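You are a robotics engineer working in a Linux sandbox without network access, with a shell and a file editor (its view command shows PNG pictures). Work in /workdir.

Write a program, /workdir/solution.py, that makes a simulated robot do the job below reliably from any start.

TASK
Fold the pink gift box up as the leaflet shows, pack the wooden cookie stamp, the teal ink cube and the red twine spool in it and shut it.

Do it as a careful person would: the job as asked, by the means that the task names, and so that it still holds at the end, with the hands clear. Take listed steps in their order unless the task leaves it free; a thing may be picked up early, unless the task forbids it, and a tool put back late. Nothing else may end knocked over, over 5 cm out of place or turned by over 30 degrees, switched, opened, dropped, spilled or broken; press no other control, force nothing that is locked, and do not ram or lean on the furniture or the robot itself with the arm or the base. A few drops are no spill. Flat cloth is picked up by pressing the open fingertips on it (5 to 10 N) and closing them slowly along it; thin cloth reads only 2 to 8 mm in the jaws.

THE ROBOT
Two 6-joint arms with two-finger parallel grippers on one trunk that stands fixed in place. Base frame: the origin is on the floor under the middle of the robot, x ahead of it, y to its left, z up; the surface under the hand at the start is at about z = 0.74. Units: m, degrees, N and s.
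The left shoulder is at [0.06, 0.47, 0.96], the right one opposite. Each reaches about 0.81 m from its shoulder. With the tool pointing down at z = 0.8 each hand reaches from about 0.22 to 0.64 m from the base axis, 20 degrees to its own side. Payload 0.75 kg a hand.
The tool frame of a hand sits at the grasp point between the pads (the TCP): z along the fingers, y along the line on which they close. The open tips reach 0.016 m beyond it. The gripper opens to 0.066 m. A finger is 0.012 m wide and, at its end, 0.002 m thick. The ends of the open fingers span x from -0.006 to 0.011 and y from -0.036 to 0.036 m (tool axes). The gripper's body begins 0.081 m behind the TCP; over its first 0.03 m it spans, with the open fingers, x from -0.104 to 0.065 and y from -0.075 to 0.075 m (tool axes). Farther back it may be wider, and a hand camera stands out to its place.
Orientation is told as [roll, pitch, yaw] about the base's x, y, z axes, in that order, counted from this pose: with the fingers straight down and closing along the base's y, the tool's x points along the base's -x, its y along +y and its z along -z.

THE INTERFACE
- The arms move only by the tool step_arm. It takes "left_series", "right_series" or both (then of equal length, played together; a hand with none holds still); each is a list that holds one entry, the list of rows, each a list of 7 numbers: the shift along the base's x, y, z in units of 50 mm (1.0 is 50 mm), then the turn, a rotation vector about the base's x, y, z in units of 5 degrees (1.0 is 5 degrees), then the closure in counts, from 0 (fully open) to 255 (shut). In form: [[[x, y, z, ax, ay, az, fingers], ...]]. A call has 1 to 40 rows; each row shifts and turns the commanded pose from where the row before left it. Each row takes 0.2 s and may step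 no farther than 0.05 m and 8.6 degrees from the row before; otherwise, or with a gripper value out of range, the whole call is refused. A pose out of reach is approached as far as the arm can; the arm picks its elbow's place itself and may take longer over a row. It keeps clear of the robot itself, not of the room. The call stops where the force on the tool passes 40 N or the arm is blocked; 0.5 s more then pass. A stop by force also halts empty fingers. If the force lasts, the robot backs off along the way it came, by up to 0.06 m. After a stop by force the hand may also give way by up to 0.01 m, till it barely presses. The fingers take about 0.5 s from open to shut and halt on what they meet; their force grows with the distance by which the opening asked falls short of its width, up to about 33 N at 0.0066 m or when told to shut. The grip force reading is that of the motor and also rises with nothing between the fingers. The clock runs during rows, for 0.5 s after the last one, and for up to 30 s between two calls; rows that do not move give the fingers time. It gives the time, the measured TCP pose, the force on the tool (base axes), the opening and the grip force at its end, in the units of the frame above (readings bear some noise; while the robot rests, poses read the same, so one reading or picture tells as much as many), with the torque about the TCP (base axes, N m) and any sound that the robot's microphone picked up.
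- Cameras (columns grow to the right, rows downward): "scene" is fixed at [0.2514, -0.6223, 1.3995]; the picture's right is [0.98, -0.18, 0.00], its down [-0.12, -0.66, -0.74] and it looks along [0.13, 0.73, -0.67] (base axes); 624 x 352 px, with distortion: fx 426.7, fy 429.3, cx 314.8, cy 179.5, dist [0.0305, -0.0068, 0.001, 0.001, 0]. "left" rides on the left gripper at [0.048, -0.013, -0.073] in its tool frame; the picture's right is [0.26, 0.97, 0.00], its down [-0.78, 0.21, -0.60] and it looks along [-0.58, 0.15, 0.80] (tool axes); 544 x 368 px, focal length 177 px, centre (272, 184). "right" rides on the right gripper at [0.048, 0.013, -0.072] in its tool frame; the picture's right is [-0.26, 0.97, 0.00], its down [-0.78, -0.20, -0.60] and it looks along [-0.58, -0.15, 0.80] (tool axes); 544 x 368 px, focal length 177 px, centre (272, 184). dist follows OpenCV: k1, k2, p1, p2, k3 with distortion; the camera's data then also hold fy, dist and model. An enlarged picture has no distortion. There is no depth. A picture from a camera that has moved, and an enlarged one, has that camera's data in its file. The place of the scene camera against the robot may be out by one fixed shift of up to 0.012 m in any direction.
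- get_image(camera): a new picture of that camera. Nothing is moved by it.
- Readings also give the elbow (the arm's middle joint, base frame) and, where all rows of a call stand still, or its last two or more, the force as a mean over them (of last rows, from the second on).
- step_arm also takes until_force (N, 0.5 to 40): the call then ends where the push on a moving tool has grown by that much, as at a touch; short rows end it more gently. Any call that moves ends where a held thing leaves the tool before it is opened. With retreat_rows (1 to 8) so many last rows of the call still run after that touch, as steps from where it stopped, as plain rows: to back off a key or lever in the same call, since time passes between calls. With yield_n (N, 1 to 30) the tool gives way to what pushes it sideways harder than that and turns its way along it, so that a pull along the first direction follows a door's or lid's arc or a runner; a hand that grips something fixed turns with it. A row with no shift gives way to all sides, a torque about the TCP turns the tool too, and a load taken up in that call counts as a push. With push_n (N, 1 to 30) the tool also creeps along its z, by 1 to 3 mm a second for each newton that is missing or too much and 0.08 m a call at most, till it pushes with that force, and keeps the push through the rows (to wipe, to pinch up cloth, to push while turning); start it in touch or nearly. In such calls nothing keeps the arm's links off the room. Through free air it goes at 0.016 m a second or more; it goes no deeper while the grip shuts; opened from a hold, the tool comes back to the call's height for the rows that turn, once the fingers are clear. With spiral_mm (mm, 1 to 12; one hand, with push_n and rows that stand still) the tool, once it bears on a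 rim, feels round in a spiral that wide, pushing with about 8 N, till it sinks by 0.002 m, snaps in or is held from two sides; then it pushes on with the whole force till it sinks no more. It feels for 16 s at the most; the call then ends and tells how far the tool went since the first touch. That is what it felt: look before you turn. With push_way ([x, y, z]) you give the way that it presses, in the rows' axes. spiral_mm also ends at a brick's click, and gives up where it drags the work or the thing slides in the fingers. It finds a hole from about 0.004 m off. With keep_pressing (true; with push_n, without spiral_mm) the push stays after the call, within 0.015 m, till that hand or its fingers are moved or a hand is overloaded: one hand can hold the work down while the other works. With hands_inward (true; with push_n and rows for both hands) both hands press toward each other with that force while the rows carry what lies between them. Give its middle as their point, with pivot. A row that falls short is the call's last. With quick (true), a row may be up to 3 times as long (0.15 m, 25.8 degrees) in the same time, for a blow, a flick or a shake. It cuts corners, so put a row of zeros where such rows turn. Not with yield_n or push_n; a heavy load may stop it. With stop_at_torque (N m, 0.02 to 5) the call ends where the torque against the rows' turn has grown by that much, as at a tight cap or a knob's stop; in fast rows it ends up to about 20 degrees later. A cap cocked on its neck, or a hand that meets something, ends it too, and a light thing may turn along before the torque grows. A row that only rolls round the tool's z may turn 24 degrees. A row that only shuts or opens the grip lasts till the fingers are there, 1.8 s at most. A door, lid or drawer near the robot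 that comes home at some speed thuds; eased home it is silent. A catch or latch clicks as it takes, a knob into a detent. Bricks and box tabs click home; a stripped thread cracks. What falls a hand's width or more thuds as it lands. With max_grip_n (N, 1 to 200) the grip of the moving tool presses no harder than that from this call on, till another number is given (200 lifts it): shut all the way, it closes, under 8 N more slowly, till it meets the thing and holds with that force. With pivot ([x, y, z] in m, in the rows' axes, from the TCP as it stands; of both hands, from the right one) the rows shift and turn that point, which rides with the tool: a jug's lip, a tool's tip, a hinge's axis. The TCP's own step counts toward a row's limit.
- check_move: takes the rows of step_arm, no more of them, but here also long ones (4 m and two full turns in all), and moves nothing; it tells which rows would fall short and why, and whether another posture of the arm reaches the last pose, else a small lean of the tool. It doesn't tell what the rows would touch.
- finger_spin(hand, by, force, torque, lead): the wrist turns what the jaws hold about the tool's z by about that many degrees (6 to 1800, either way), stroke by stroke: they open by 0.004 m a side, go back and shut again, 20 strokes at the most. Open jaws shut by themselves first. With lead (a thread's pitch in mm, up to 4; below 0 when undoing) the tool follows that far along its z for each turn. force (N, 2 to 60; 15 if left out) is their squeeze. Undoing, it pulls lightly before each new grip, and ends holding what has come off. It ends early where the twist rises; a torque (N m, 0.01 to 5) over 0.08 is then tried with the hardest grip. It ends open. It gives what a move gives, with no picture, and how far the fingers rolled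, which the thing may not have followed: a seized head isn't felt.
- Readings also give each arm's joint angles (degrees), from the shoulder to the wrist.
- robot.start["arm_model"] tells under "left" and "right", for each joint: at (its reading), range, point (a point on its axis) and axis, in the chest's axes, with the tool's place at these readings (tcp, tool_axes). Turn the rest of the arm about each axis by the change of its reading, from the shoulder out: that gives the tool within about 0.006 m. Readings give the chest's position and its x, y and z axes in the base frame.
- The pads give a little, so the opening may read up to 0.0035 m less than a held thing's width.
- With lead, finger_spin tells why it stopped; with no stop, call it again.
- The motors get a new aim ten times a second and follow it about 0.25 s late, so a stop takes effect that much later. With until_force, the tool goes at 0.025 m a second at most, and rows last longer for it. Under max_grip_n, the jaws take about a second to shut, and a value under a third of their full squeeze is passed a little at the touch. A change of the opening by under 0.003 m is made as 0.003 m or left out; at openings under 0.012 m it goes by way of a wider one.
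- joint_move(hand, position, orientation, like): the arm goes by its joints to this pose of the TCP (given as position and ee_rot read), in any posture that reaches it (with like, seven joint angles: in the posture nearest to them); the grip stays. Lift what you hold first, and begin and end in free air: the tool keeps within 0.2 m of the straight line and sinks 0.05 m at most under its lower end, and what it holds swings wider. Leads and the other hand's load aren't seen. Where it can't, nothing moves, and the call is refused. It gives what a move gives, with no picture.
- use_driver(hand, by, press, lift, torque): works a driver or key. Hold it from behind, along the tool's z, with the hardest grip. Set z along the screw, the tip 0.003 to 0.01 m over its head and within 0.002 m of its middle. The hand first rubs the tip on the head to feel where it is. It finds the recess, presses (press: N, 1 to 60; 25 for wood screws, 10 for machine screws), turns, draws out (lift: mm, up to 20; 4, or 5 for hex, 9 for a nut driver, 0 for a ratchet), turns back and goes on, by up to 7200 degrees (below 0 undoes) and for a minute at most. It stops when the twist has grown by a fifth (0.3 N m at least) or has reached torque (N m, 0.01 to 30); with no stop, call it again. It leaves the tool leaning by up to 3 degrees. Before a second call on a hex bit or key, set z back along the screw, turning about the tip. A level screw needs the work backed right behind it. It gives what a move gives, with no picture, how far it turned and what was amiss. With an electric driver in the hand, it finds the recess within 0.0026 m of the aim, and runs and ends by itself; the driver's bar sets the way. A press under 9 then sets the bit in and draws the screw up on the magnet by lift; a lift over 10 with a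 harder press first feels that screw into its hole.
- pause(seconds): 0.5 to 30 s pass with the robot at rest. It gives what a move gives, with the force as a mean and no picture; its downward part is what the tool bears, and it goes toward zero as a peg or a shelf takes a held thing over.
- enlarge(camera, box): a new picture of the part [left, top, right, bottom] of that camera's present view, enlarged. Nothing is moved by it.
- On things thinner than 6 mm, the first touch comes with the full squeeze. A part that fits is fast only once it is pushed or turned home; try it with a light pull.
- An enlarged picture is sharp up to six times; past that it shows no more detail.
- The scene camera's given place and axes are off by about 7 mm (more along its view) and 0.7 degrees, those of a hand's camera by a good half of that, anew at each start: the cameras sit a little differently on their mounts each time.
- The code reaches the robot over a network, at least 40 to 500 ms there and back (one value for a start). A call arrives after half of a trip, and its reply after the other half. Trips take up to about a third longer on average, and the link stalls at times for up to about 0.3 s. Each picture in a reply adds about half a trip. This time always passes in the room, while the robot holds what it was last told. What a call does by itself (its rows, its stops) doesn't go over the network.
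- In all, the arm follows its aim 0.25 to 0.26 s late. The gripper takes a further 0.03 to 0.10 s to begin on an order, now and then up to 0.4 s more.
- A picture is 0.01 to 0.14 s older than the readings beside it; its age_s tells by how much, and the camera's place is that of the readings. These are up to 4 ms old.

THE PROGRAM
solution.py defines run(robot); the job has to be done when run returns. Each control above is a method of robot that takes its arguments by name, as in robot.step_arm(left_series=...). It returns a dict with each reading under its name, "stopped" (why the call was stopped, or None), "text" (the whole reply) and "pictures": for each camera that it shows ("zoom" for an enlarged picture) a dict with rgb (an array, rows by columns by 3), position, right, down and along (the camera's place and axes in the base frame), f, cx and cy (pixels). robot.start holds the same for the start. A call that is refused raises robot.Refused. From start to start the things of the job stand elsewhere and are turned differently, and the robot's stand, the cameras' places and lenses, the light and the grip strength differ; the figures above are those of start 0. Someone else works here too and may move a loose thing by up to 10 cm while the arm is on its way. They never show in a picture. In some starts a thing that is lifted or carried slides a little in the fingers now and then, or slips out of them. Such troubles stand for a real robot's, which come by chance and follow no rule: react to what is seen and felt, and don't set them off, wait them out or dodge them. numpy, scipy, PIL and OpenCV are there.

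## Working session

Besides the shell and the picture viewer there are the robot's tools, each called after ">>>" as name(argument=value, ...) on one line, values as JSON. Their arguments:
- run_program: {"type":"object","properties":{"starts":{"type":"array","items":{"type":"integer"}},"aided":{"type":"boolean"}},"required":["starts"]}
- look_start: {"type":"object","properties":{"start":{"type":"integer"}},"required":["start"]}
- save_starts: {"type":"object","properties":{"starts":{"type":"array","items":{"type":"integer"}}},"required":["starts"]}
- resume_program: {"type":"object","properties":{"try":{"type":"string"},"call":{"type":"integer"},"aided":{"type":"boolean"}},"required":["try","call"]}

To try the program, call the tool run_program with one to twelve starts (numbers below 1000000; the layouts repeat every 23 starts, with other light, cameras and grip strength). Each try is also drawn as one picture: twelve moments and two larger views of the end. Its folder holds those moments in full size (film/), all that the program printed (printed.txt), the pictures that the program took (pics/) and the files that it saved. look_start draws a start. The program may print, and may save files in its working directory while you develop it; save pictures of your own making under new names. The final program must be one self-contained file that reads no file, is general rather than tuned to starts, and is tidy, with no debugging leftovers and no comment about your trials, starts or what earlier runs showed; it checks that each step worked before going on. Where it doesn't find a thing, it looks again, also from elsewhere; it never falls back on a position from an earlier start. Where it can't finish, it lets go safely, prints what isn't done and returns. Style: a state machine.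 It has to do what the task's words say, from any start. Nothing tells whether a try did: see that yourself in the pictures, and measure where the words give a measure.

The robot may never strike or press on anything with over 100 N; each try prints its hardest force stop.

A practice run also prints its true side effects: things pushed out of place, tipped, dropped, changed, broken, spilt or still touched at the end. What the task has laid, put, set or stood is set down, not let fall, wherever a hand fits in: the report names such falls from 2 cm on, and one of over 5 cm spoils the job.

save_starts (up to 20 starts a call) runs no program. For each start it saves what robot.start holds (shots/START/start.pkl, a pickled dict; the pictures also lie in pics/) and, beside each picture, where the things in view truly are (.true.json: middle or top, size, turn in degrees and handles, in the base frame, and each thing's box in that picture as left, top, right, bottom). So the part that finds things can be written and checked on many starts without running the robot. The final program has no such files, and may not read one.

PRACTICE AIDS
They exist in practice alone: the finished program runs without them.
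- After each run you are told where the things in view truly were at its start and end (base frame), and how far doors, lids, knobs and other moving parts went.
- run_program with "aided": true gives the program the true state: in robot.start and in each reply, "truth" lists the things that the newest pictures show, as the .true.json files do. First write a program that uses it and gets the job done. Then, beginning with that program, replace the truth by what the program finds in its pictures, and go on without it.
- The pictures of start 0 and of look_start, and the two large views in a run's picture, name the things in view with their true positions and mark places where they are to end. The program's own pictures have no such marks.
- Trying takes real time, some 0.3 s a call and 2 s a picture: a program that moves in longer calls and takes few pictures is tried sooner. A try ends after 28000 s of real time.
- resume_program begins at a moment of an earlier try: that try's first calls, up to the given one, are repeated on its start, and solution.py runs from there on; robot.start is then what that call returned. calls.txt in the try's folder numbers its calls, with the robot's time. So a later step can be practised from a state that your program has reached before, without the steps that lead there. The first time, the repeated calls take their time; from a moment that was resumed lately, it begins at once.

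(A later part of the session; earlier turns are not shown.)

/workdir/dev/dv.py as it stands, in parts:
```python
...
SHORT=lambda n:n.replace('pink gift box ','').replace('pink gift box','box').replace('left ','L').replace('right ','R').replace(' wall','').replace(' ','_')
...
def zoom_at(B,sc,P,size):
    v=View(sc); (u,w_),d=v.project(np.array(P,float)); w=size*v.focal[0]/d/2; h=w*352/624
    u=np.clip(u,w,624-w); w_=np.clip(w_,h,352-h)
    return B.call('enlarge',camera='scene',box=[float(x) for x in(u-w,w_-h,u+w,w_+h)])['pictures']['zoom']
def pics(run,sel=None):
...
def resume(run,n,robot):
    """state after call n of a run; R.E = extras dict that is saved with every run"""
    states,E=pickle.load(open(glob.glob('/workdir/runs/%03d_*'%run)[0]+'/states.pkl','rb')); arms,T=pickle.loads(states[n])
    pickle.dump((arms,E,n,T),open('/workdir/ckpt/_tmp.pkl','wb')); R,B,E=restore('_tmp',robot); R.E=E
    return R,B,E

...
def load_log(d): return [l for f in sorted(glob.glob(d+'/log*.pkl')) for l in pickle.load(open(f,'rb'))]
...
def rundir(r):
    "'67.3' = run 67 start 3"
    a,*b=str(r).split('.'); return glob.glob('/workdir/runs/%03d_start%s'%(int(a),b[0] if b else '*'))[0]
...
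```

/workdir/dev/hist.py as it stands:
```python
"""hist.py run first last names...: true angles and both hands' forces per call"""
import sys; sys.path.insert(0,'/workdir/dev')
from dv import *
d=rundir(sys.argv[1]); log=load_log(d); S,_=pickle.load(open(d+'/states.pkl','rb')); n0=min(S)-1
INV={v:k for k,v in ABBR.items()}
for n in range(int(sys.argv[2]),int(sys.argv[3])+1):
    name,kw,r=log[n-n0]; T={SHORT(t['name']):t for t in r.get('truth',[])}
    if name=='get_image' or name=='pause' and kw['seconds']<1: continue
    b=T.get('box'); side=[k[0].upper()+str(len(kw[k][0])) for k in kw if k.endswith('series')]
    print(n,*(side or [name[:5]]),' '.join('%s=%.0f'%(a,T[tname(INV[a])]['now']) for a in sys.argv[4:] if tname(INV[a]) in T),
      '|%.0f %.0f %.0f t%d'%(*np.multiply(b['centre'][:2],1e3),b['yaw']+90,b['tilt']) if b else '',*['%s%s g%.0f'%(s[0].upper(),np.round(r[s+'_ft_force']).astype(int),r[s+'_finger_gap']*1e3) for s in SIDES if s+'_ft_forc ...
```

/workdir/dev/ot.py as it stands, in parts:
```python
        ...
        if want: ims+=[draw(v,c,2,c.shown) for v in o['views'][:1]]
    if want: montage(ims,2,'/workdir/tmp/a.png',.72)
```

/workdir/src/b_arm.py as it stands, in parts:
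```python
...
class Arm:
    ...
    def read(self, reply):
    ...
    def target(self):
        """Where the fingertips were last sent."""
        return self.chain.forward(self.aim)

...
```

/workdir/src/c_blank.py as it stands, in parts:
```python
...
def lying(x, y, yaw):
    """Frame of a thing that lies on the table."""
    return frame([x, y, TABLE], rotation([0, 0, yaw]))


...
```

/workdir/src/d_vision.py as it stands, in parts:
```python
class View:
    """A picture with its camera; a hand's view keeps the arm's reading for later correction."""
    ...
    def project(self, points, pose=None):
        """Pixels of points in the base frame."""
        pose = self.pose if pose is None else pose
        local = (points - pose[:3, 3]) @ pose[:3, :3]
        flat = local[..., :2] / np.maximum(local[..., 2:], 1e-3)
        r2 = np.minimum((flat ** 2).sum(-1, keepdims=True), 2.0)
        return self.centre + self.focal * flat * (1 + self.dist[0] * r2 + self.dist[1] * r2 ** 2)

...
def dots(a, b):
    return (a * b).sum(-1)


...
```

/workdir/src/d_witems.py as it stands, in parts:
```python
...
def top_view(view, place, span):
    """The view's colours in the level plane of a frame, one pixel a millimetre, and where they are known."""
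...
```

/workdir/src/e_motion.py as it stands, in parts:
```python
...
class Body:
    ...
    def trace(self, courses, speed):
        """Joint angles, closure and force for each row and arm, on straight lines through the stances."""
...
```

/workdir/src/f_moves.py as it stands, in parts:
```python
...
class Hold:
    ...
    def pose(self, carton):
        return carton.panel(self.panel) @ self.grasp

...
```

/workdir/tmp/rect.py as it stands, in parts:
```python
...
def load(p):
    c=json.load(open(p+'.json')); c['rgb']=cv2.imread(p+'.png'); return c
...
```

```bash
cd /workdir; cat runs/086_start29/trace.txt | cut -c1-150 | head -70
```

```text
[0 0s] find_box
[6 4s] calibrate
  calib 14 misfit 0.24 [[0.3, -0.0, -0.1, -1.5, -0.7, -2.0], [1.3, -0.0, 0.3, -3.1, -3.0, -2.8]]
  gauge [4.22 0.56]
[55 98s] find_items
     cube 1.05 [ 551. -148.] err -4 -1 yaw -1 tilt0
     spool 0.92 [ 481. -160.] err 1 -3 yaw -28 tilt0
     stamp 0.62 [ 628. -140.] err -1 -2 yaw -1 tilt0
[59 114s] lay_out
     B=-0 |364 185 32  ~ 0.99 err -0.6 -0.2 -0.1  chk 0.97/253
[73 138s] lay_out
[73 138s] crease_wing
  [87] row 5 (left hand): the held thing left the tool
     Lw=19 |364 182 30  ~ 0.96 err -0.1 -1.0 -0.2  chk 0.86/216
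[96 183s] raise_back
     B=63 lid=6 Lw=-3 |292 239 -1  ~ 0.98 err -0.9 0.7 -0.2  chk 0.90/267
[126 253s] crease_front
     B=71 |352 246 -61  ~ 0.89 err 0.2 0.2 -0.1 B71:+4 lid8:-4 chk 0.95/144
     F=11 B=70 |354 242 -62  ~ 0.95 err -1.6 -0.7 0.5  chk 0.98/86
[161 328s] crease_front
     F=24 B=70 |355 241 -62  ~ 0.95 err -2.3 -0.5 0.5  chk 1.00/86
[180 366s] erect_front
     B=60 lid=18 |344 253 -61 tilt2 ~ 0.99 err -1.9 0.2 -0.0 lid18:-6 chk 0.96/240
     F=64 lid=22 Rfe=-7 |347 252 -64 tilt5 ~ 0.96 err -2.7 5.8 0.7 B58:-7 Rfe-7:+7
[204 417s] set_front
     F=92 B=56 Lfe=-18 Rfe=-20 |341 255 -63 tilt5 ~ 0.95 err -1.3 4.4 1.3 F92:+6 B56:-5 lid25:+3
[219 456s] fold_back_ear
     B=61 |400 235 -36 tilt8 ~ 0.84 err -4.5 0.8 1.8 F90:+9 B61:-12 lid22:+6
     lid=17 |367 244 -31 tilt3 ~ 0.97 err -3.3 0.9 0.8 F90:+4 B63:-9 lid17:+6
     B=77 lid=14 |363 248 -31  ~ 0.87 err -0.4 -0.7 0.2 lid14:-4
     B=82 lid=9 |363 251 -31  ~ 0.98 err -0.5 -0.4 0.2 
     B=86 lid=6 |362 255 -31  ~ 0.96 err 0.1 0.1 0.2 
     Lbe=91 |360 257 -32 tilt1 ~ 0.91 err -1.9 -0.9 -0.2 
[254 525s] fold_front_ear
     F=86 Lfe=82 |358 258 -31 tilt1 ~ 0.83 err -0.4 0.3 0.1 
[263 552s] curl_side
     B=80 lid=10 Lo=50 Lt=20 Li=1 |347 262 -31  ~ 0.98 err -1.8 -0.1 -0.2 
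[277 583s] square_walls
     B=78 |350 254 -62 tilt1 ~ 0.91 err -1.6 1.0 0.4 
     B=87 lid=4 |350 258 -61  ~ 0.83 err -0.4 -0.3 0.3 B87:+6
     B=82 lid=8 |350 259 -60 tilt1 ~ 0.58 0.92 err -1.7 -0.2 0.1 
     F=82 B=83 |350 261 -61 tilt1 ~ 0.92 err -3.1 -1.0 0.2 
     B=87 lid=3 |350 262 -61 tilt1 ~ 0.92 err -3.7 -1.4 0.3 
     F=90 |351 262 -62 tilt1 ~ 0.99 err -0.8 -0.7 -0.3 
[313 648s] square_walls
[313 648s] roll_side
  [331] SOUND heard click, click
     Lfe=90 Lo=89 Lt=85 Li=95 |351 263 -62 tilt2 ~ 0.96 err -2.2 1.9 0.4 
     lid=9 Lt=80 Li=99 |350 267 -61  ~ 0.92 err -1.4 -1.0 -0.3 Lt80:+4 Li99:-4
[347 722s] fold_back_ear
     B=88 Li=95 |356 217 -186  ~ 0.99 err -1.1 0.5 -0.2 Lt80:+4 chk 0.98/214
     Li=99 Rbe=87 |354 216 -187  ~ 0.94 err -1.4 -0.6 -0.4 Lt81:+4 Li99:-4 chk 0.99/192
[382 799s] fold_front_ear
     B=88 |374 222 -187  ~ 0.93 err -0.3 -0.1 -0.1 Lt81:+4 Li99:-4
     Rfe=82 |374 221 -188  ~ 0.95 err -0.5 -0.6 -0.1 Lt81:+4 Li99:-4
[399 837s] curl_side
     Lw=1 Ro=84 Rt=50 Ri=6 |378 221 -189  ~ 0.96 0.91 0.94 err -0.1 -1.6 -0.2 Lt81:+4 Li99:-4
[420 887s] square_walls
[420 887s] roll_side
  [436] SOUND heard click, click
     Rfe=90 Rbe=90 Ro=91 Rt=81 Ri=95 |375 222 -188  ~ 0.98 err 0.0 0.2 0.0 Lt81:+4 Li99:-4 Rt81:+4
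[449 951s] fetch_item
     cube 0.86 [ 553. -149.] err -2 -2 yaw -1 tilt0
     right [350.  35.] post 0.00 (d0.50 pitch23 slack23) 
[471 998s] fetch_item
     cube 0.79 [347.  34.] err -3 -5 yaw -1 tilt0
     right [300.  -5.] post 0.00 (d0.48 pitch23 slack26) 
[493 1044s] fetch_item
     cube 0.85 [300.  -4.] err -4 -5 yaw -1 tilt0
     right [400.  35.] post 0.00 (d0.51 pitch24 slack21) 
```

```bash
cd /workdir; cat > dev/topv.py <<'E'
"""topv.py run first last: mosaic of the table plane from the hand pictures of some calls"""
import sys; sys.path.insert(0,'/workdir/dev')
from dv import *
d=rundir(sys.argv[1]); log=load_log(d); S,_=pickle.load(open(d+'/states.pkl','rb')); n0=min(S)-1
arms=pickle.loads(S[max(k for k in S if k<=max(int(sys.argv[3]),70))])[0]
xs=np.arange(0.0,0.75,0.002); ys=np.arange(-0.5,0.7,0.002); P=np.stack([*np.meshgrid(xs,ys,indexing='ij'),np.full((len(xs),len(ys)),TABLE)],-1)
acc=[]
for n in range(int(sys.argv[2]),int(sys.argv[3])+1):
    name,kw,r=log[n-n0]
    if name!='get_image' or kw['camera']=='scene': continue
    a=pickle.loads(S[n])[0][kw['camera']]; a.offset,a.mount=arms[a.side].offset,arms[a.side].mount
    v=View(r['pictures'][kw['camera']],a); px=v.project(P).astype(np.float32)
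    ok=(cv2.remap(np.ones(v.pink.shape,np.float32),px,None,cv2.INTER_NEAREST)>0)&(dots(P-v.pose[:3,3],v.pose[:3,2])>0.02)
    im=cv2.remap(v.rgb,px,None,cv2.INTER_LINEAR); im[~ok]=np.nan; acc.append(im)
m=np.nan_to_num(np.nanpercentile(np.array(acc),70,axis=0)).astype(np.uint8)[::-1,::-1].copy()
for x in np.arange(0.1,0.75,0.1): 
    r=int((xs[-1]-x)/0.002); cv2.line(m,(0,r),(12,r),(0,0,255),1); cv2.putText(m,'%.1f'%x,(14,r+4),0,.4,(0,0,255))
cv2.imwrite('/workdir/tmp/a.png',m[...,::-1])
E
python3 -W ignore dev/topv.py 86.29 6 75; python3 dev/hist.py 86.29 96 126 B lid Lw
```

```text
97 L40 B=-0 lid=0 Lw=19 |360 181 30 t0 L[1 0 2] g51 R[-1 -1  0] g66
98 L6 B=-0 lid=0 Lw=19 |360 181 30 t0 L[0 0 2] g51 R[-1  0  0] g66
101 L4 B=-0 lid=0 Lw=19 |360 181 30 t0 L[-6  0  4] g51 R[-2 -1 -1] g66
102 L2 B=-0 lid=0 Lw=19 |360 181 30 t0 L[-5  1  4] g51 R[-1 -1  0] g66
103 L2 B=-0 lid=0 Lw=19 |360 181 30 t0 L[ 5  2 -6] g51 R[ 0  0 -1] g66
104 L2 B=-0 lid=0 Lw=19 |360 181 30 t0 L[ 3  3 -6] g51 R[-1 -1  0] g66
105 L6 B=-0 lid=0 Lw=42 |361 176 29 t0 L[ 5  0 -4] g2 R[-2 -2  0] g66
106 L5 B=0 lid=-0 Lw=43 |361 176 29 t0 L[ 4  0 -4] g2 R[ 0 -1  0] g66
107 L8 B=-0 lid=-0 Lw=44 |295 236 -3 t0 L[-7  0  3] g2 R[ 0 -1  0] g66
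108 R13 B=-0 lid=-0 Lw=44 |294 236 -3 t0 L[-7  0  3] g2 R[ -4 -10   2] g66
109 joint B=-0 lid=-0 Lw=44 |294 236 -3 t0 L[-6 -1  3] g2 R[ -4 -10   2] g66
110 R1 B=-0 lid=-0 Lw=44 |294 236 -3 t0 L[-6  1  3] g2 R[ -6 -10   2] g66
111 R2 B=-0 lid=0 Lw=44 |294 236 -3 t0 L[-6  0  3] g2 R[ 0 -1  6] g66
112 R2 B=-0 lid=0 Lw=44 |294 236 -3 t0 L[-4  0  4] g2 R[-3 -8 12] g66
113 R3 B=-0 lid=0 Lw=44 |294 236 -3 t0 L[-4  0  4] g2 R[-2 -5 23] g65
114 L30 Lw=2 |287 238 -1 t0 L[-1  2 15] g2 R[-2 -4 23] g65
115 pause Lw=1 |287 238 -1 t0 L[-1  2 13] g2 R[-3 -4 25] g65
116 L15 lid=8 Lw=-21 |287 238 -1 t1 L[-6  2  4] g2 R[-1 -2 23] g65
117 pause lid=8 Lw=-21 |287 238 -1 t1 L[-5  1  4] g2 R[-2 -3 24] g65
118 L3 lid=7 Lw=-5 |287 237 -1 t1 L[ 5  3 -4] g2 R[-1 -4 24] g65
119 L3 B=65 lid=7 Lw=-3 |287 237 -1 t9 L[-1  0  1] g40 R[-1 -3 22] g65
120 L3 Lw=-3 |287 237 -1 t9 L[-6 -4  4] g40 R[-1 -3 23] g65
121 R2 Lw=-3 |287 238 -1 t9 L[-4 -3  4] g40 R[-3 -6  5] g66
122 R4 Lw=-3 |288 238 -2 t0 L[-4 -2  2] g40 R[-1 -1 -5] g66
123 R14 B=63 lid=6 Lw=-3 |288 238 -2 t0 L[-4 -4  2] g40 R[3 4 1] g66
124 L19 B=63 lid=6 Lw=-3 |288 238 -2 t0 L[6 4 0] g66 R[4 4 2] g66
```

View /workdir/tmp/a.png

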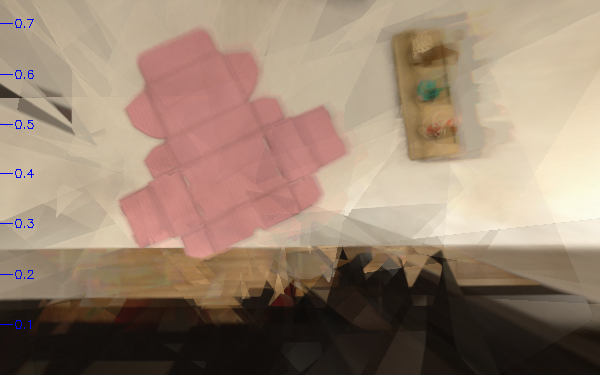

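```bash
cd /workdir; ls -d runs/08[3-6]*; for r in 86.11 86.14 86.23 86.24 86.26 86.27 86.28 86.31 86.35 86.40 86.41 84.32; do python3 -W ignore dev/topv.py $r 6 58 && cp tmp/a.png tmp/tv_$r.png; done; python3 - <<'E'
import cv2,numpy as np
ims=[]
for r in "86.11 86.14 86.23 86.24 86.26 86.27 86.28 86.31 86.35 86.40 86.41 84.32".split():
    m=cv2.imread('/workdir/tmp/tv_%s.png'%r); cv2.putText(m,r,(480,30),0,.9,(0,0,255),2); ims.append(cv2.resize(m,(440,275),interpolation=cv2.INTER_AREA))
cv2.imwrite('/workdir/tmp/a.png',np.vstack([np.hstack(ims[i:i+3]) for i in range(0,12,3)]))
E
```

```text
runs/083_start10
runs/083_start2
runs/083_start4
runs/083_start6
runs/083_start7
runs/083_start9
runs/084_start11
runs/084_start13
runs/084_start14
runs/084_start15
runs/084_start16
runs/084_start19
runs/084_start32
runs/084_start33
runs/085_start32
runs/086_start11
runs/086_start14
runs/086_start23
runs/086_start24
runs/086_start26
runs/086_start27
runs/086_start28
runs/086_start29
runs/086_start31
runs/086_start35
runs/086_start40
runs/086_start41
```

View /workdir/tmp/a.png

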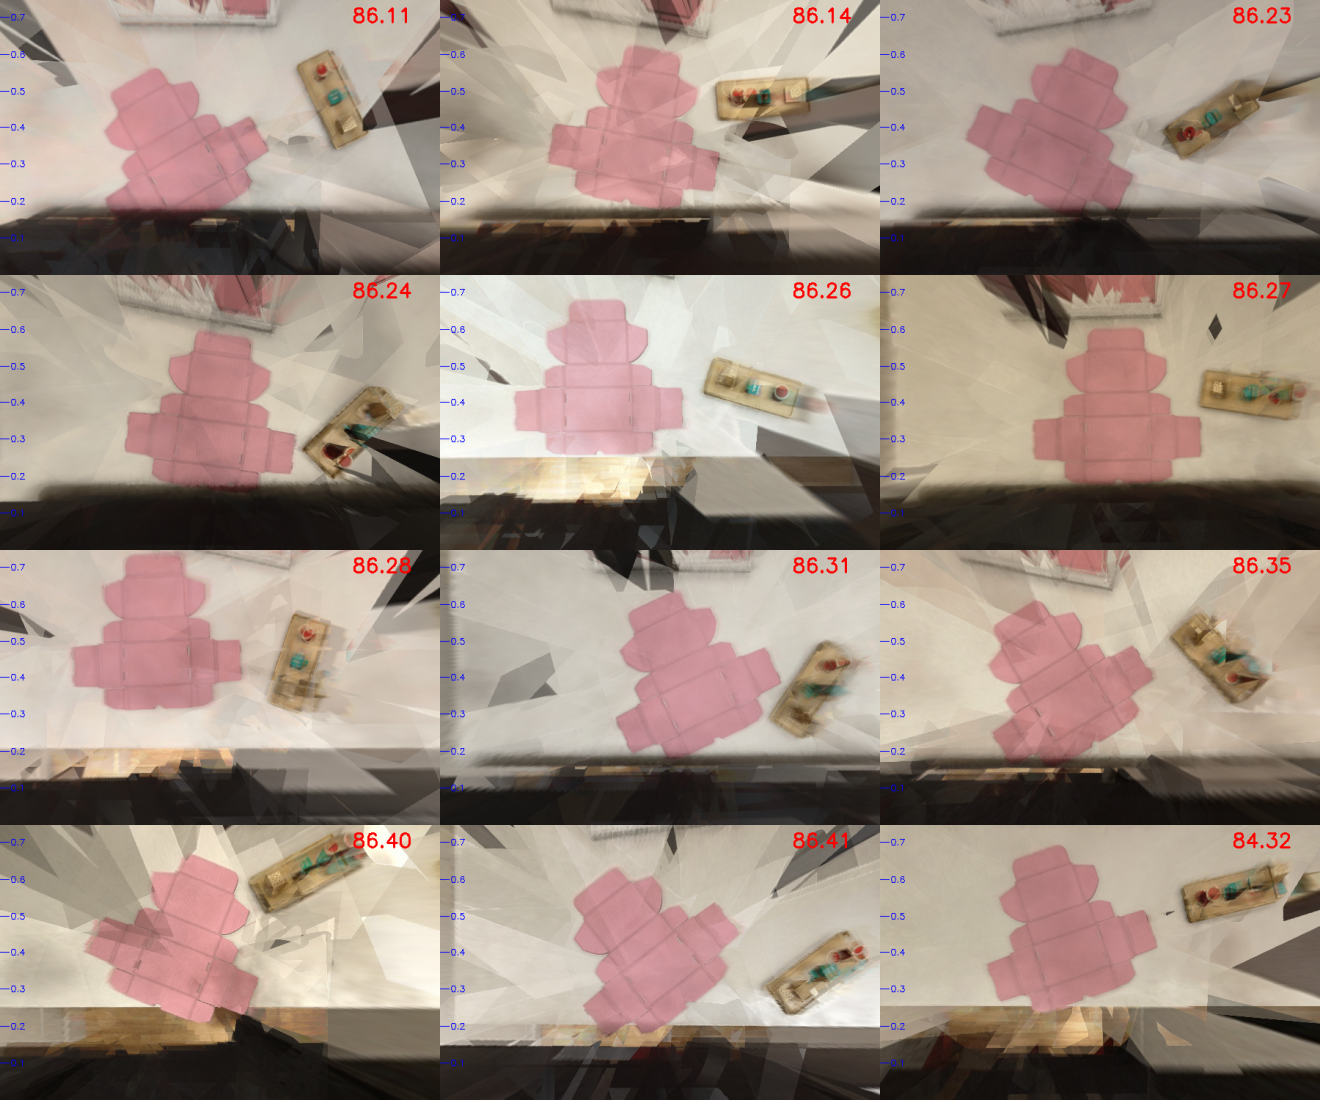

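```bash
cd /workdir; python3 - <<'E'
import pickle,json,glob
for s in range(20):
    T={}
    for f in glob.glob('/workdir/shots/%d/**/*.true.json'%s,recursive=True):
        d=json.load(open(f)); 
        for t in (d if isinstance(d,list) else d.get('things',d)): T[t['name']]=t
    g=lambda k:[(n,t) for n,t in T.items() if k in n]
    b=T['pink gift box']; out='%2d box %s yaw %4.0f'%(s,b['centre'][:2],b['yaw']+90)
    for n,t in T.items():
        if 'pink gift box' not in n and not any(k in n for k in('stamp','cube','spool')): out+=' | %s %s %.0f'%(n[-8:],t['centre'][:2],t['yaw'])
    print(out)
st=pickle.load(open('/workdir/shots/3/start.pkl','rb')); print(st.keys()); print(st['text'][:1500])
E
```

```text
 0 box [0.318, 0.237] yaw  -25 | kit tray [0.42, -0.204] 33
 1 box [0.297, 0.128] yaw   -8 | kit tray [0.329, -0.246] 43
 2 box [0.321, 0.235] yaw   24
 3 box [0.38, 0.262] yaw    1 | kit tray [0.434, -0.15] 164
 4 box [0.305, 0.045] yaw    0
 5 box [0.431, 0.269] yaw    2 | kit tray [0.429, -0.106] -109
 6 box [0.39, 0.233] yaw   25
 7 box [0.352, 0.222] yaw  -11 | kit tray [0.473, -0.139] 164
 8 box [0.331, -0.007] yaw   25
 9 box [0.387, 0.175] yaw   19 | kit tray [0.553, -0.251] 14
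10 box [0.348, 0.214] yaw   19 | kit tray [0.398, -0.236] 97
11 box [0.273, 0.188] yaw   30 | kit tray [0.476, -0.203] -63
12 box [0.322, 0.173] yaw   31 | kit tray [0.446, -0.207] 132
13 box [0.37, 0.134] yaw   29
14 box [0.318, 0.168] yaw  -10 | kit tray [0.477, -0.18] 5
15 box [0.334, 0.184] yaw  -13 | kit tray [0.468, -0.129] 92
16 box [0.382, 0.183] yaw   -1 | kit tray [0.389, -0.199] 105
17 box [0.363, 0.222] yaw  -22
18 box [0.351, 0.095] yaw   39 | kit tray [0.343, -0.31] -143
19 box [0.345, 0.252] yaw   24 | kit tray [0.424, -0.161] 89
dict_keys(['stopped', 'text', 't', 'left_position', 'left_ee_rot', 'left_ft_force', 'left_wrist_torque', 'left_finger_gap', 'left_gripper_force', 'left_joint angles', 'left_elbow', 'right_position', 'right_ee_rot', 'right_ft_force', 'right_wrist_torque', 'right_finger_gap', 'right_gripper_force', 'right_joint angles', 'right_elbow', 'chest position', 'chest axes', 'pictures', 'arm_model'])
t: 0.0
left_position: [0.3389, 0.2438, 0.9844]
left_ee_rot: [0.7, 1.0, -0.1]
left_ft_force: [0.6, -0.3, -0.7]
left_wrist_torque: [-0.01, -0.02, 0.02]
left_finger_gap: 0.066
left_gripper_force: 0.2
left_joint angles: [39.0, 2.5, 0.0, 101.5, 0.1, 77.2, 38.8]
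left_elbow: [0.1161, 0.424, 1.2569]
right_position: [0.3471, -0.0596, 1.0092]
right_ee_rot: [-1.1, 0.7, 0.4]
right_ft_force: [-0.3, -0.7, -0.6]
right_wrist_torque: [0.0, 0.02, 0.01]
right_finger_gap: 0.066
right_gripper_force: 0.1
right_joint angles: [55.1, 31.1, 0.0, 54.6, 0.0, 95.6, 54.7]
right_elbow: [0.1779, -0.3006, 1.1861]
chest position: [-0.0, 0.0001, 0.96]
chest axes: [[1.0, 0.0004, 0.0], [-0.0004, 1.0, 0.0], [0.0, 0.0, 1.0]]
```

```bash
cd /workdir; sed -n 120,200p dev/dv.py | grep -n "def load_log" -A12; cat > dev/edge.py <<'E'
import sys; sys.path.insert(0,'/workdir/dev')
from dv import *
def calviews(run):
    d=rundir(run); log=pickle.load(open(d+'/log00.pkl','rb')) if os.path.exists(d+'/log00.pkl') else load_log(d); S,_=pickle.load(open(d+'/states.pkl','rb')); n0=min(S)-1
    snaps=pickle.load(open(d+'/snaps.pkl','rb')); end=min(n for n in snaps if pickle.loads(snaps[n])[1]=='find_items')
    arms=pickle.loads(S[end+1])[0]; views=[]
    for n in range(7,end+1):
        name,kw,r=log[n-n0]
        if name!='get_image' or kw['camera']=='scene': continue
        a=pickle.loads(S[n])[0][kw['camera']]; a.offset,a.mount=arms[a.side].offset,arms[a.side].mount
        views.append(View(r['pictures'][kw['camera']],a))
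    return views
if __name__=='__main__':
  C={}
  for run in sys.argv[1:]:
    views=calviews(run); out=[]
    for v in views:
        colour,known=top_view(v,lying(0.24,0.15,0),300)
        out.append((colour[:,180:421:2].astype(np.float16),known[:,180:421:2].astype(np.uint8)))
    C[run]=out
  pickle.dump(C,open('/workdir/tmp/edge.pkl','wb'))
E
time python3 dev/edge.py 86.11 86.14 86.23 86.24 86.26 86.27 86.28 86.29 86.31 86.35 86.40 86.41 84.32 84.13 84.15 84.16 84.19 84.33 83.2 83.4 83.6 83.7 83.9 83.10
python3 - <<'E'
import pickle,numpy as np
C=pickle.load(open('/workdir/tmp/edge.pkl','rb'))
print('x     ',' '.join('%3d'%(120+2*k) for k in range(5,90,4)))
for r,out in C.items():
    c=np.array([o[0] for o in out],np.float32); k=np.array([o[1] for o in out])>0
    tint=np.abs(c[...,0]-c[...,2])/c.sum(-1); pink=(c[...,0]+0.8*c[...,2]-1.8*c[...,1])/c.sum(-1)>0.04
    tab=(tint<0.04)&(c.min(-1)>0.6)
    k&=~pink
    share=(tab&k).sum((0,1))/(k.sum((0,1))+200)
    print(r.ljust(6),' '.join('%3d'%(100*share[j]) for j in range(5,90,4)))
E
```

```text
39:def load_log(d): return [l for f in sorted(glob.glob(d+'/log*.pkl')) for l in pickle.load(open(f,'rb'))]
40-def real(robot): return type(robot).__name__!='Fake'
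41-def rundir(r):
42-    "'67.3' = run 67 start 3"
43-    a,*b=str(r).split('.'); return glob.glob('/workdir/runs/%03d_start%s'%(int(a),b[0] if b else '*'))[0]
44-_route=Body.route
45-def _loud_route(self,arm,goal,gap,carton):
46-    path=_route(self,arm,goal,gap,carton); room=self.clearances(arm,[arm.aim]+path,[gap]*(len(path)+1),carton); k=room.argmin()
47-    if room[k]<min(.006,room[0]-.003,room[-1]-.003): print('  route',arm.side,'%d/%d'%(k,len(path)),why(self,arm,[Stance(arm.chain.forward(path[k-1]),gap)],carton).split(') ')[1])
48-    return path
49-Body.route=_loud_route
50-_transfer=transfer
51-def transfer(body,arm,item,course):Traceback (most recent call last):
  File "/workdir/dev/edge.py", line 16, in <module>
    views=calviews(run); out=[]
  File "/workdir/dev/edge.py", line 8, in calviews
    name,kw,r=log[n-n0]
              ~~~^^^^^^
IndexError: list index out of range

real	0m8.872s
user	0m8.812s
sys	0m0.669s
Traceback (most recent call last):
  File "<stdin>", line 2, in <module>
FileNotFoundError: [Errno 2] No such file or directory: '/workdir/tmp/edge.pkl'
```

```bash
cd /workdir; sed -i 's/    views=calviews(run); out=\[\]/    try: views=calviews(run); out=[]\n    except Exception as e: print(run,e); continue/' dev/edge.py; time python3 dev/edge.py 86.11 86.14 86.23 86.24 86.26 86.27 86.28 86.29 86.31 86.35 86.40 86.41 84.32 84.13 84.15 84.16 84.19 84.33 83.2 83.4 83.6 83.7 83.9 83.10
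cat > tmp/e2.py <<'E'
import pickle,numpy as np
C=pickle.load(open('/workdir/tmp/edge.pkl','rb'))
print('x     ',' '.join('%3d'%(120+2*k) for k in range(13,90,4)))
for r,out in C.items():
    c=np.array([o[0] for o in out],np.float32); k=np.array([o[1] for o in out])>0
    tint=np.abs(c[...,0]-c[...,2])/c.sum(-1); pink=(c[...,0]+0.8*c[...,2]-1.8*c[...,1])/c.sum(-1)>0.04
    tab=(tint<0.04)&(c.min(-1)>0.6)
    k&=~pink
    share=(tab&k).sum((0,1))/(k.sum((0,1))+200)
    print(r.ljust(6),' '.join('%3d'%(100*share[j]) for j in range(13,90,4)))
E
python3 tmp/e2.py
```

```text
84.13 list index out of range
84.15 list index out of range
84.16 list index out of range
84.19 list index out of range
84.33 list index out of range
83.2 list index out of range
83.4 list index out of range
83.6 list index out of range
83.7 list index out of range
83.10 list index out of range
x      146 154 162 170 178 186 194 202 210 218 226 234 242 250 258 266 274 282 290 298
86.11   43  44  41  42  36  84  85  85  84  85  85  87  88  89  90  89  89  89  90  90
86.14   37  25  12  15  64  93  93  93  90  81  81  79  79  81  80  85  87  86  84  83
86.23   45  36  18  19  54  89  92  92  92  91  90  90  89  88  88  87  87  87  88  89
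86.24    0   0   0   0  60  90  90  90  87  86  87  88  87  86  82  75  72  73  76  80
86.26   53  53  56  50  48  47  48  44  48  48  48  48  45  44  93  89  87  87  87  86
86.27    0   0   0   0  52  83  88  89  89  90  90  90  90  83  81  81  82  84  84  84
86.28   38  40  44  43  40  35  34  32  83  93  93  94  94  94  95  95  95  95  95  95
86.29    2   2   1   3   5   6   5   6   5   4   4   5   9  11  82  89  88  88  89  84
86.31   24  32  23  10  12  50  90  94  93  92  92  92  90  89  88  87  87  87  87  88
86.35   29  21  11   9  20  85  89  90  90  90  90  90  90  89  89  90  90  90  90  91
86.40    0   0   3   4   6   8  11  12  15  17  19  19  19  22  89  89  90  89  88  86
86.41   38  23  40  46  35  31  30  41  87  87  87  87  87  88  88  88  89  89  90  90
84.32   39  26  26  26  25  34  38  39  36  32  31  34  33  36  91  92  91  90  88  87
83.9    27  21  21  21  24  26  27  25  23  23  22  22  25  27  65  65  65  65  63  64
real	0m10.340s
user	0m10.002s
sys	0m0.728s
```

```bash
cd /workdir; for s in 11 14 23 24 26 27 28 29 31 35 40 41; do echo "== $s $(grep -E '^\[.*(shut_lid|check_lid|end)' runs/086_start$s/trace.txt | tr '\n' ' ') $(tail -3 runs/086_start$s/trace.txt | head -1 | cut -c1-110)"; done; a=$(grep 'shut_lid' runs/086_start28/trace.txt | sed 's/\[\([0-9]*\).*/\1/'); python3 dev/hist.py 86.28 $((a+1)) $((a+26)) lid tuck B F Lw Rw
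```

```text
== 11 [605 1174s] shut_lid [630 1225s] check_lid [634 1233s] end, real 1320s       lid=92 tuck=88 Lw=103 |370 225 -189  ~ 0.96 err 1.5 0.1 -0.4 B91:-6
== 14 [604 1275s] shut_lid [630 1329s] check_lid [636 1340s] end, real 1441s       lid=91 tuck=88 Lw=103 Rt=89 Ri=90 |370 220 -189  ~ 1.00 err -0.9 3.9 0.2 lid91:+4 Rt89:-4 Ri90:+5
== 23 [610 1277s] shut_lid [637 1334s] check_lid [641 1343s] end, real 1452s       lid=92 tuck=88 Lw=103 Rt=81 Ri=99 |374 218 -190  ~ 1.00 err -0.5 -1.1 0.2 lid92:+3 Rt81:+4 Ri99:-4
== 24 [622 1318s] shut_lid [649 1374s] check_lid [655 1386s] end, real 1510s       lid=91 tuck=88 Lt=85 Li=95 Lw=104 Rt=81 Ri=98 |362 218 -189  ~ 0.99 err -1.1 -0.8 -0.1 Rt81:+4 Ri98:-3
== 26 [826 1737s] shut_lid [850 1790s] check_lid [854 1799s] end, real 1858s       B=91 lid=91 tuck=88 Li=95 Lw=104 |373 218 -194  ~ 1.00 err 0.9 -1.3 0.5 B91:-4 Lt82:+3 Rw103:-23
== 27 [624 1264s] shut_lid [651 1317s] check_lid [657 1328s] end, real 1421s       lid=91 tuck=88 Li=95 Lw=104 Rt=81 Ri=98 |360 226 -188  ~ 1.00 err -0.1 0.2 -0.1 lid91:+4 Lt80:+5 Rt81:+4 
== 28 [608 1302s] shut_lid [635 1357s] check_lid [641 1368s] end, real 1429s       lid=88 tuck=92 Li=95 Lw=104 Rt=90 Ri=89 |364 219 -188  ~ 0.99 err 0.8 -1.4 -0.1 Lt82:+3 Rt90:-5 Ri89:+6
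== 29 [771 1602s] shut_lid [798 1659s] check_lid [804 1670s] end, real 1747s       B=91 lid=91 tuck=88 Li=95 Lw=104 Rt=81 Ri=98 |369 226 -189  ~ 0.75 err 0.1 -0.9 0.0 F89:+14 Lt81:+4 Rt81:
== 31 [608 1242s] shut_lid [634 1291s] check_lid [638 1301s] end, real 1390s       lid=92 tuck=88 Lt=85 Li=95 Lw=104 Rt=81 Ri=98 |358 219 -190  ~ 1.00 err -0.5 -1.0 0.1 lid92:-7 Rt81:+4 Ri
== 35 [654 1435s] shut_lid [682 1496s] check_lid [688 1509s] end, real 1556s       lid=91 tuck=88 Li=95 Lw=104 Rt=80 Ri=99 |371 223 -188  ~ 0.97 err 1.1 -0.7 0.3 lid91:-4 Lt81:+4 Rt80:+5 R
== 40 [752 1540s] shut_lid [777 1595s] check_lid [781 1603s] end, real 1687s       lid=91 tuck=88 Li=95 Lw=104 Rt=80 Ri=99 |364 223 -189  ~ 1.00 err -0.2 0.9 0.2 lid91:+4 Lt80:+5 Rt80:+5 R
== 41 [620 1391s] shut_lid [647 1451s] check_lid [653 1463s] end, real 1533s       lid=91 tuck=88 Lw=103 |362 230 -190  ~ 0.98 err 0.5 0.1 0.2 B91:-5
609 L31 lid=0 tuck=57 B=90 F=90 Lw=172 Rw=104 |366 217 171 t0 L[0 0 4] g49 R[ 0 -6 10] g7
610 L4 lid=0 tuck=57 B=90 F=90 Lw=172 Rw=104 |366 217 171 t0 L[-3  3  0] g49 R[-1 -5 10] g7
611 L2 lid=0 tuck=57 B=90 F=90 Lw=172 Rw=104 |366 217 171 t0 L[ 0 -2 -3] g49 R[-1 -6 10] g7
612 L2 lid=0 tuck=57 B=90 F=90 Lw=172 Rw=104 |366 217 171 t0 L[-3  5 -1] g49 R[-1 -6 10] g7
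613 L2 lid=0 tuck=57 B=90 F=90 Lw=172 Rw=104 |366 217 171 t0 L[ 2 -5 -2] g49 R[ 0 -6 10] g7
614 L4 lid=0 tuck=71 B=90 F=90 Lw=172 Rw=104 |366 217 171 t0 L[ 0 -2  4] g66 R[ 0 -5 11] g7
615 L2 lid=1 tuck=82 B=90 Lw=172 Rw=104 |366 217 171 t0 L[-2 -1  6] g66 R[ 0 -3 10] g7
616 L2 lid=2 tuck=93 B=90 Lw=172 Rw=104 |366 217 171 t0 L[-2 -1  5] g66 R[-1 -4  8] g7
617 L1 lid=2 tuck=105 B=91 Lw=172 Rw=104 |368 216 170 t0 L[0 1 2] g55 R[ 1 -1  0] g7
618 R2 lid=2 tuck=105 B=91 Lw=172 Rw=104 |368 216 170 t0 L[0 0 2] g55 R[ 1 -4 11] g7
619 L6 lid=2 tuck=115 B=91 Lw=172 Rw=104 |369 216 170 t0 L[-2  1 -4] g45 R[ 0 -5  8] g7
620 R3 lid=1 tuck=115 B=91 Lw=172 Rw=104 |369 216 170 t0 L[-3  2 -2] g44 R[ 2 -3 -1] g7
621 R12 lid=-0 tuck=115 B=91 Lw=107 Rw=104 |377 213 172 t0 L[-1  1  0] g36 R[ 3  7 -5] g59
622 L1 lid=-0 tuck=115 B=91 Lw=107 Rw=104 |377 213 172 t0 L[ 1  0 12] g36 R[ 4  7 -5] g59
623 L5 lid=22 tuck=115 B=91 F=90 Lw=107 Rw=103 |377 213 172 t0 L[-1  3  7] g36 R[ 3  6 -4] g59
624 L5 lid=49 tuck=115 B=91 F=90 Lw=107 Rw=103 |367 218 172 t0 L[-4  3  7] g34 R[ 2  6 -4] g59
625 L5 lid=72 tuck=115 F=90 Lw=107 Rw=103 |360 219 172 t0 L[-7  4  4] g32 R[ 3  5 -5] g59
626 L3 lid=73 tuck=102 F=89 Lw=103 Rw=103 |359 219 172 t0 L[10 -5 -2] g61 R[ 3  5 -4] g59
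627 L2 lid=73 tuck=102 F=89 Lw=103 Rw=103 |359 219 172 t0 L[ 7 -5 -3] g64 R[ 3  4 -5] g59
628 L1 lid=74 tuck=101 F=89 Lw=103 Rw=103 |359 219 172 t0 L[2 1 5] g63 R[ 3  6 -4] g59
629 L2 lid=82 tuck=96 F=89 Lw=103 Rw=103 |359 219 172 t0 L[-7  5  3] g66 R[ 2  5 -4] g59
630 L3 lid=87 tuck=93 F=89 Lw=103 Rw=103 |358 220 172 t0 L[ 3 -2  4] g66 R[ 2  5 -4] g59
631 pause lid=88 tuck=92 F=89 Lw=103 Rw=103 |357 220 172 t0 L[ 1 -2  4] g66 R[ 1  3 -4] g59
632 L6 lid=88 tuck=92 F=89 Lw=103 Rw=103 |357 220 172 t0 L[-1 -1 -5] g66 R[ 1  3 -3] g59
633 R3 lid=88 tuck=92 F=89 Lw=103 Rw=103 |357 220 172 t0 L[ 0  0 -5] g66 R[ 5  6 -4] g66
634 joint lid=88 tuck=92 F=89 Lw=103 Rw=103 |357 220 172 t0 L[ 0 -1 -5] g66 R[ 6  6 -2] g66
```

```bash
cd /workdir; cat > tmp/lidh.py <<'E'
import sys; sys.path.insert(0,'/workdir/dev')
from dv import *
for run in sys.argv[1:]:
    d=rundir(run); log=load_log(d); S,_=pickle.load(open(d+'/states.pkl','rb')); n0=min(S)-1
    heads={m[2]:int(m[1]) for m in re.finditer(r'^\[(\d+) \d+s\] (\w+)',open(d+'/trace.txt').read(),re.M)}
    n=next(n for n in range(heads['shut_lid']+1,heads['check_lid']) if log[n-n0][0]=='pause' and log[n-n0][1]['seconds']==6)
    out=[]
    for k in (n-2,n-1,n,n+1):
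        a=pickle.loads(S[k])[0]['left']; T={SHORT(t['name']):t for t in log[k-n0][2].get('truth',[])}
        out.append('z%.1f/%.1f lid%.1f B%.1f f%.0f'%((a.pose[2,3]-TABLE)*1e3,(a.target[2,3]-TABLE)*1e3,T.get('lid',{}).get('now',-1),T.get('back',{}).get('now',-1),a.force[2]))
    print(run,' | '.join(out))
E
python3 tmp/lidh.py 86.11 86.14 86.23 86.24 86.26 86.27 86.28 86.29 86.31 86.35 86.40 86.41; tail -30 runs/086_start28/printed.txt | cut -c1-200
```

```text
86.11 z66.3/66.0 lid89.4 B91.2 f4 | z63.7/66.0 lid91.1 B91.2 f10 | z63.6/66.0 lid91.5 B90.8 f11 | z123.6/126.0 lid91.5 B-1.0 f-6
86.14 z72.0/66.0 lid84.2 B91.2 f3 | z65.3/66.0 lid90.2 B91.0 f4 | z63.8/66.0 lid91.3 B91.0 f4 | z128.8/126.0 lid91.3 B-1.0 f-4
86.23 z68.1/66.0 lid87.5 B91.2 f5 | z64.3/66.0 lid91.2 B91.1 f10 | z64.3/66.0 lid91.4 B90.9 f9 | z124.7/126.0 lid91.5 B-1.0 f-5
86.24 z69.3/66.0 lid85.7 B-1.0 f4 | z63.1/66.0 lid90.9 B-1.0 f4 | z62.6/66.0 lid91.3 B-1.0 f5 | z126.2/126.0 lid91.3 B-1.0 f-6
86.26 z67.3/66.0 lid88.4 B91.2 f3 | z64.2/66.0 lid91.2 B91.1 f7 | z64.1/66.0 lid91.3 B91.0 f8 | z124.7/126.0 lid91.3 B-1.0 f-4
86.27 z70.7/66.0 lid85.1 B-1.0 f3 | z62.7/66.0 lid91.3 B-1.0 f7 | z62.6/66.0 lid91.3 B-1.0 f6 | z126.4/126.0 lid91.3 B-1.0 f-4
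86.28 z73.5/66.0 lid82.2 B-1.0 f3 | z67.4/66.0 lid86.8 B-1.0 f4 | z65.9/66.0 lid87.8 B-1.0 f4 | z130.0/126.0 lid87.9 B-1.0 f-5
86.29 z70.8/66.0 lid85.9 B-1.0 f3 | z64.5/66.0 lid91.0 B-1.0 f4 | z64.0/66.0 lid91.4 B-1.0 f6 | z127.5/126.0 lid91.4 B-1.0 f-5
86.31 z71.1/66.0 lid86.9 B-1.0 f5 | z65.5/66.0 lid91.2 B-1.0 f7 | z65.3/66.0 lid91.4 B-1.0 f8 | z127.6/126.0 lid91.5 B-1.0 f-4
86.35 z69.9/66.0 lid85.8 B-1.0 f3 | z63.7/66.0 lid90.8 B-1.0 f4 | z63.3/66.0 lid91.3 B-1.0 f5 | z126.9/126.0 lid91.3 B-1.0 f-5
86.40 z68.3/66.0 lid88.7 B91.2 f5 | z65.8/66.0 lid91.2 B91.1 f8 | z65.7/66.0 lid91.4 B90.9 f10 | z125.7/126.0 lid91.4 B-1.0 f-6
86.41 z70.0/66.0 lid87.7 B-1.0 f4 | z65.1/66.0 lid91.2 B-1.0 f5 | z64.8/66.0 lid91.3 B-1.0 f6 | z128.2/126.0 lid91.3 B-1.0 f-5
The box is packed and shut.
[641 1368s] end, real 1429s
```

```bash
cd /workdir; sed -n 50,60p dev/dv.py; grep -h "^     left \[" runs/086_*/trace.txt | cut -c1-140; grep -c "fetch_item" runs/086_*/trace.txt | tr '\n' ' '; grep -h "stamp\|cube\|spool" runs/086_*/trace.txt | awk '{k=$1; n[k]++; } END{for(k in n) print k,n[k]}'
```

```text
def cal_quick(R,B):
    b=R.T['box']; place=np.array([*b['centre'][:2],np.radians(b['yaw']+90)]); box=lying(*place); views=[]
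    B.move(B.left,[frame([.33,.35,.95],DOWN)],.2)
    for arm,sg in((B.right,-1),(B.left,1)):
        E=[]
        for (x,y,z,yaw,tx,ty) in [(0,60,180,-45,0,0),(0,90,130,-90,10,0),(30,100,110,-20,-30,0),(60,120,150,-120,-20,10),(-10,60,100,30,-20,0),(50,150,90,-70,-45,0),(0,80,120,10,0,-25),(80,60,140,-60,-15,25)]:
            if sg<0: y+=20; tx-=12
            T=box@frame(np.array([x,sg*y,z])*MM,turn(X,sg*tx)@turn(Y,ty)@turn(Z,sg*yaw)@DOWN)
            try: B.move(arm,[T],.15)
            except Trouble as e: continue
            B.call('pause',seconds=.5); views.append(B.look(arm.side)); E.append((arm.pose-arm.target)[:3,3])
     left [331. 202.] post 0.08 (d0.53 pitch43 slack23) left inner/fing64@20:10 left top/fing64@20:10 base/fing10@19:10
     left [339. 258.] post 0.10 (d0.54 pitch63 slack18) right inner/fing64@19:6 right top/fing64@19:6 base/fing10@18:10
     left [382. 223.] post 0.02 (d0.52 pitch48 slack25) front/fing64@18:4 left wing/cam@2:7
     left [332. 198.] post 0.13 (d0.54 pitch63 slack17) base/fing10@18:10 left inner/fing64@19:10 left top/fing64@19:11
     left [340. 254.] post 0.19 (d0.55 pitch64 slack18) right inner/fing64@18:7 right top/fing64@18:7 base/fing10@17:10
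     left [383. 220.] post 0.03 (d0.53 pitch48 slack26) front/fing64@21:5 left wing/cam@2:9 stand/rail@1:11
     left [330. 195.] post 1.80 (d0.60 pitch66 slack2) left inner/fing64@19:9 left top/fing64@19:9 base/fing10@18:10
     left [338. 251.] post 0.11 (d0.54 pitch45 slack24) right inner/fing64@21:7 right top/fing64@21:7 base/fing10@20:10
     left [381. 217.] post 0.04 (d0.53 pitch48 slack24) front/fing64@22:5
     left [336. 196.] post 0.17 (d0.55 pitch67 slack17) left inner/fing64@18:9 left top/fing64@18:9 base/fing10@17:10
     left [343. 251.] post 0.14 (d0.54 pitch52 slack20) right inner/fing64@20:8 right top/fing64@20:8 base/fing10@19:10
     left [386. 217.] post 0.05 (d0.53 pitch49 slack25) front/fing64@18:5 left wing/cam@2:9
     left [343. 197.] post 0.17 (d0.55 pitch68 slack18) tuck/cam@13:-6 lid/cam@17:-1 left inner/fing64@16:9
     left [351. 253.] post 0.17 (d0.55 pitch54 slack22) tuck/cam@16:-6 left wing/rail@1:-2 lid/cam@20:0
     left [390. 215.] post 0.05 (d0.53 pitch49 slack24) front/fing64@24:5 left wing/rail@2:6 tuck/cam@22:7
     left [329. 198.] post 0.09 (d0.54 pitch49 slack21) left inner/fing64@19:9 left top/fing64@19:9 base/fing10@18:10
     left [337. 254.] post 0.09 (d0.54 pitch53 slack21) right inner/fing64@21:8 right top/fing64@21:8 base/fing10@20:10
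     left [380. 219.] post 0.03 (d0.52 pitch48 slack23) front/fing64@22:4
     left [332. 194.] post 0.14 (d0.54 pitch67 slack18) left inner/fing64@15:10 left top/fing64@15:10 base/fing10@14:10
     left [339. 251.] post 0.13 (d0.54 pitch64 slack19) right inner/fing64@18:6 right top/fing64@18:6 base/fing10@17:10
     left [383. 217.] post 0.04 (d0.53 pitch48 slack24) front/fing64@23:5 left wing/fing84@1:9
     left [343. 201.] post 0.15 (d0.54 pitch54 slack24) tuck/cam@14:-5 front/d405@2:-2 lid/cam@18:1
     left [350. 257.] post 0.14 (d0.54 pitch51 slack20) tuck/cam@18:-5 lid/cam@22:1 right inner/fing64@21:6
     left [392. 224.] post 0.05 (d0.53 pitch49 slack23) front/fing64@17:5 tuck/cam@15:5 left wing/cam@2:9
     left [331. 194.] post 0.12 (d0.54 pitch45 slack22) left inner/fing64@19:8 left top/fing64@19:8 base/fing10@18:10
     left [339. 250.] post 0.12 (d0.54 pitch42 slack25) left wing/rail@0:4 left top/d405@2:7 left outer/d405@2:7
     left [377. 214.] post 0.02 (d0.52 pitch48 slack26) left wing/cam@2:4 front/fing64@18:5
     left [332. 195.] post 0.12 (d0.54 pitch54 slack19) left inner/fing64@19:9 left top/fing64@19:9 base/fing10@18:10
     left [332. 194.] post 0.12 (d0.54 pitch47 slack23) left inner/fing64@19:9 left top/fing64@19:9 base/fing10@18:10
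     left [340. 251.] post 0.12 (d0.54 pitch56 slack22) left wing/rail@2:5 right inner/fing64@19:8 right top/fing64@19:8
     left [382. 216.] post 0.04 (d0.53 pitch48 slack24) front/fing64@23:4 left wing/rail@2:9
     left [338. 197.] post 0.14 (d0.54 pitch63 slack19) tuck/cam@14:-6 lid/cam@18:-0 left wing/rail@1:2
     left [345. 255.] post 0.13 (d0.54 pitch43 slack23) tuck/cam@18:-6 lid/cam@22:-0 right inner/fing64@21:7
     left [388. 221.] post 0.04 (d0.53 pitch49 slack26) left wing/rail@2:-1 front/fing64@25:4 tuck/cam@23:5
     left [333. 201.] post 0.09 (d0.54 pitch47 slack21) left inner/fing64@19:9 left top/fing64@19:9 base/fing10@18:10
     left [341. 258.] post 0.09 (d0.54 pitch62 slack21) right inner/fing64@20:8 right top/fing64@20:8 left wing/rail@1:9
     left [383. 223.] post 0.02 (d0.52 pitch48 slack25) front/fing64@19:5 left wing/cam@2:9
runs/086_start11/trace.txt:3 runs/086_start14/trace.txt:3 runs/086_start23/trace.txt:3 runs/086_start24/trace.txt:3 runs/086_start26/trace.txt:10 runs/086_start27/trace.txt:3 runs/086_start28/trace.txt:3 runs/086_start29/trace.txt:8 runs/086_start31/trace.txt:3 runs/086_start35/trace.txt:4 runs/086_start40/trace.txt:7 runs/086_start41/trace.txt:3 cube 62
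spool 57
stamp 50
```

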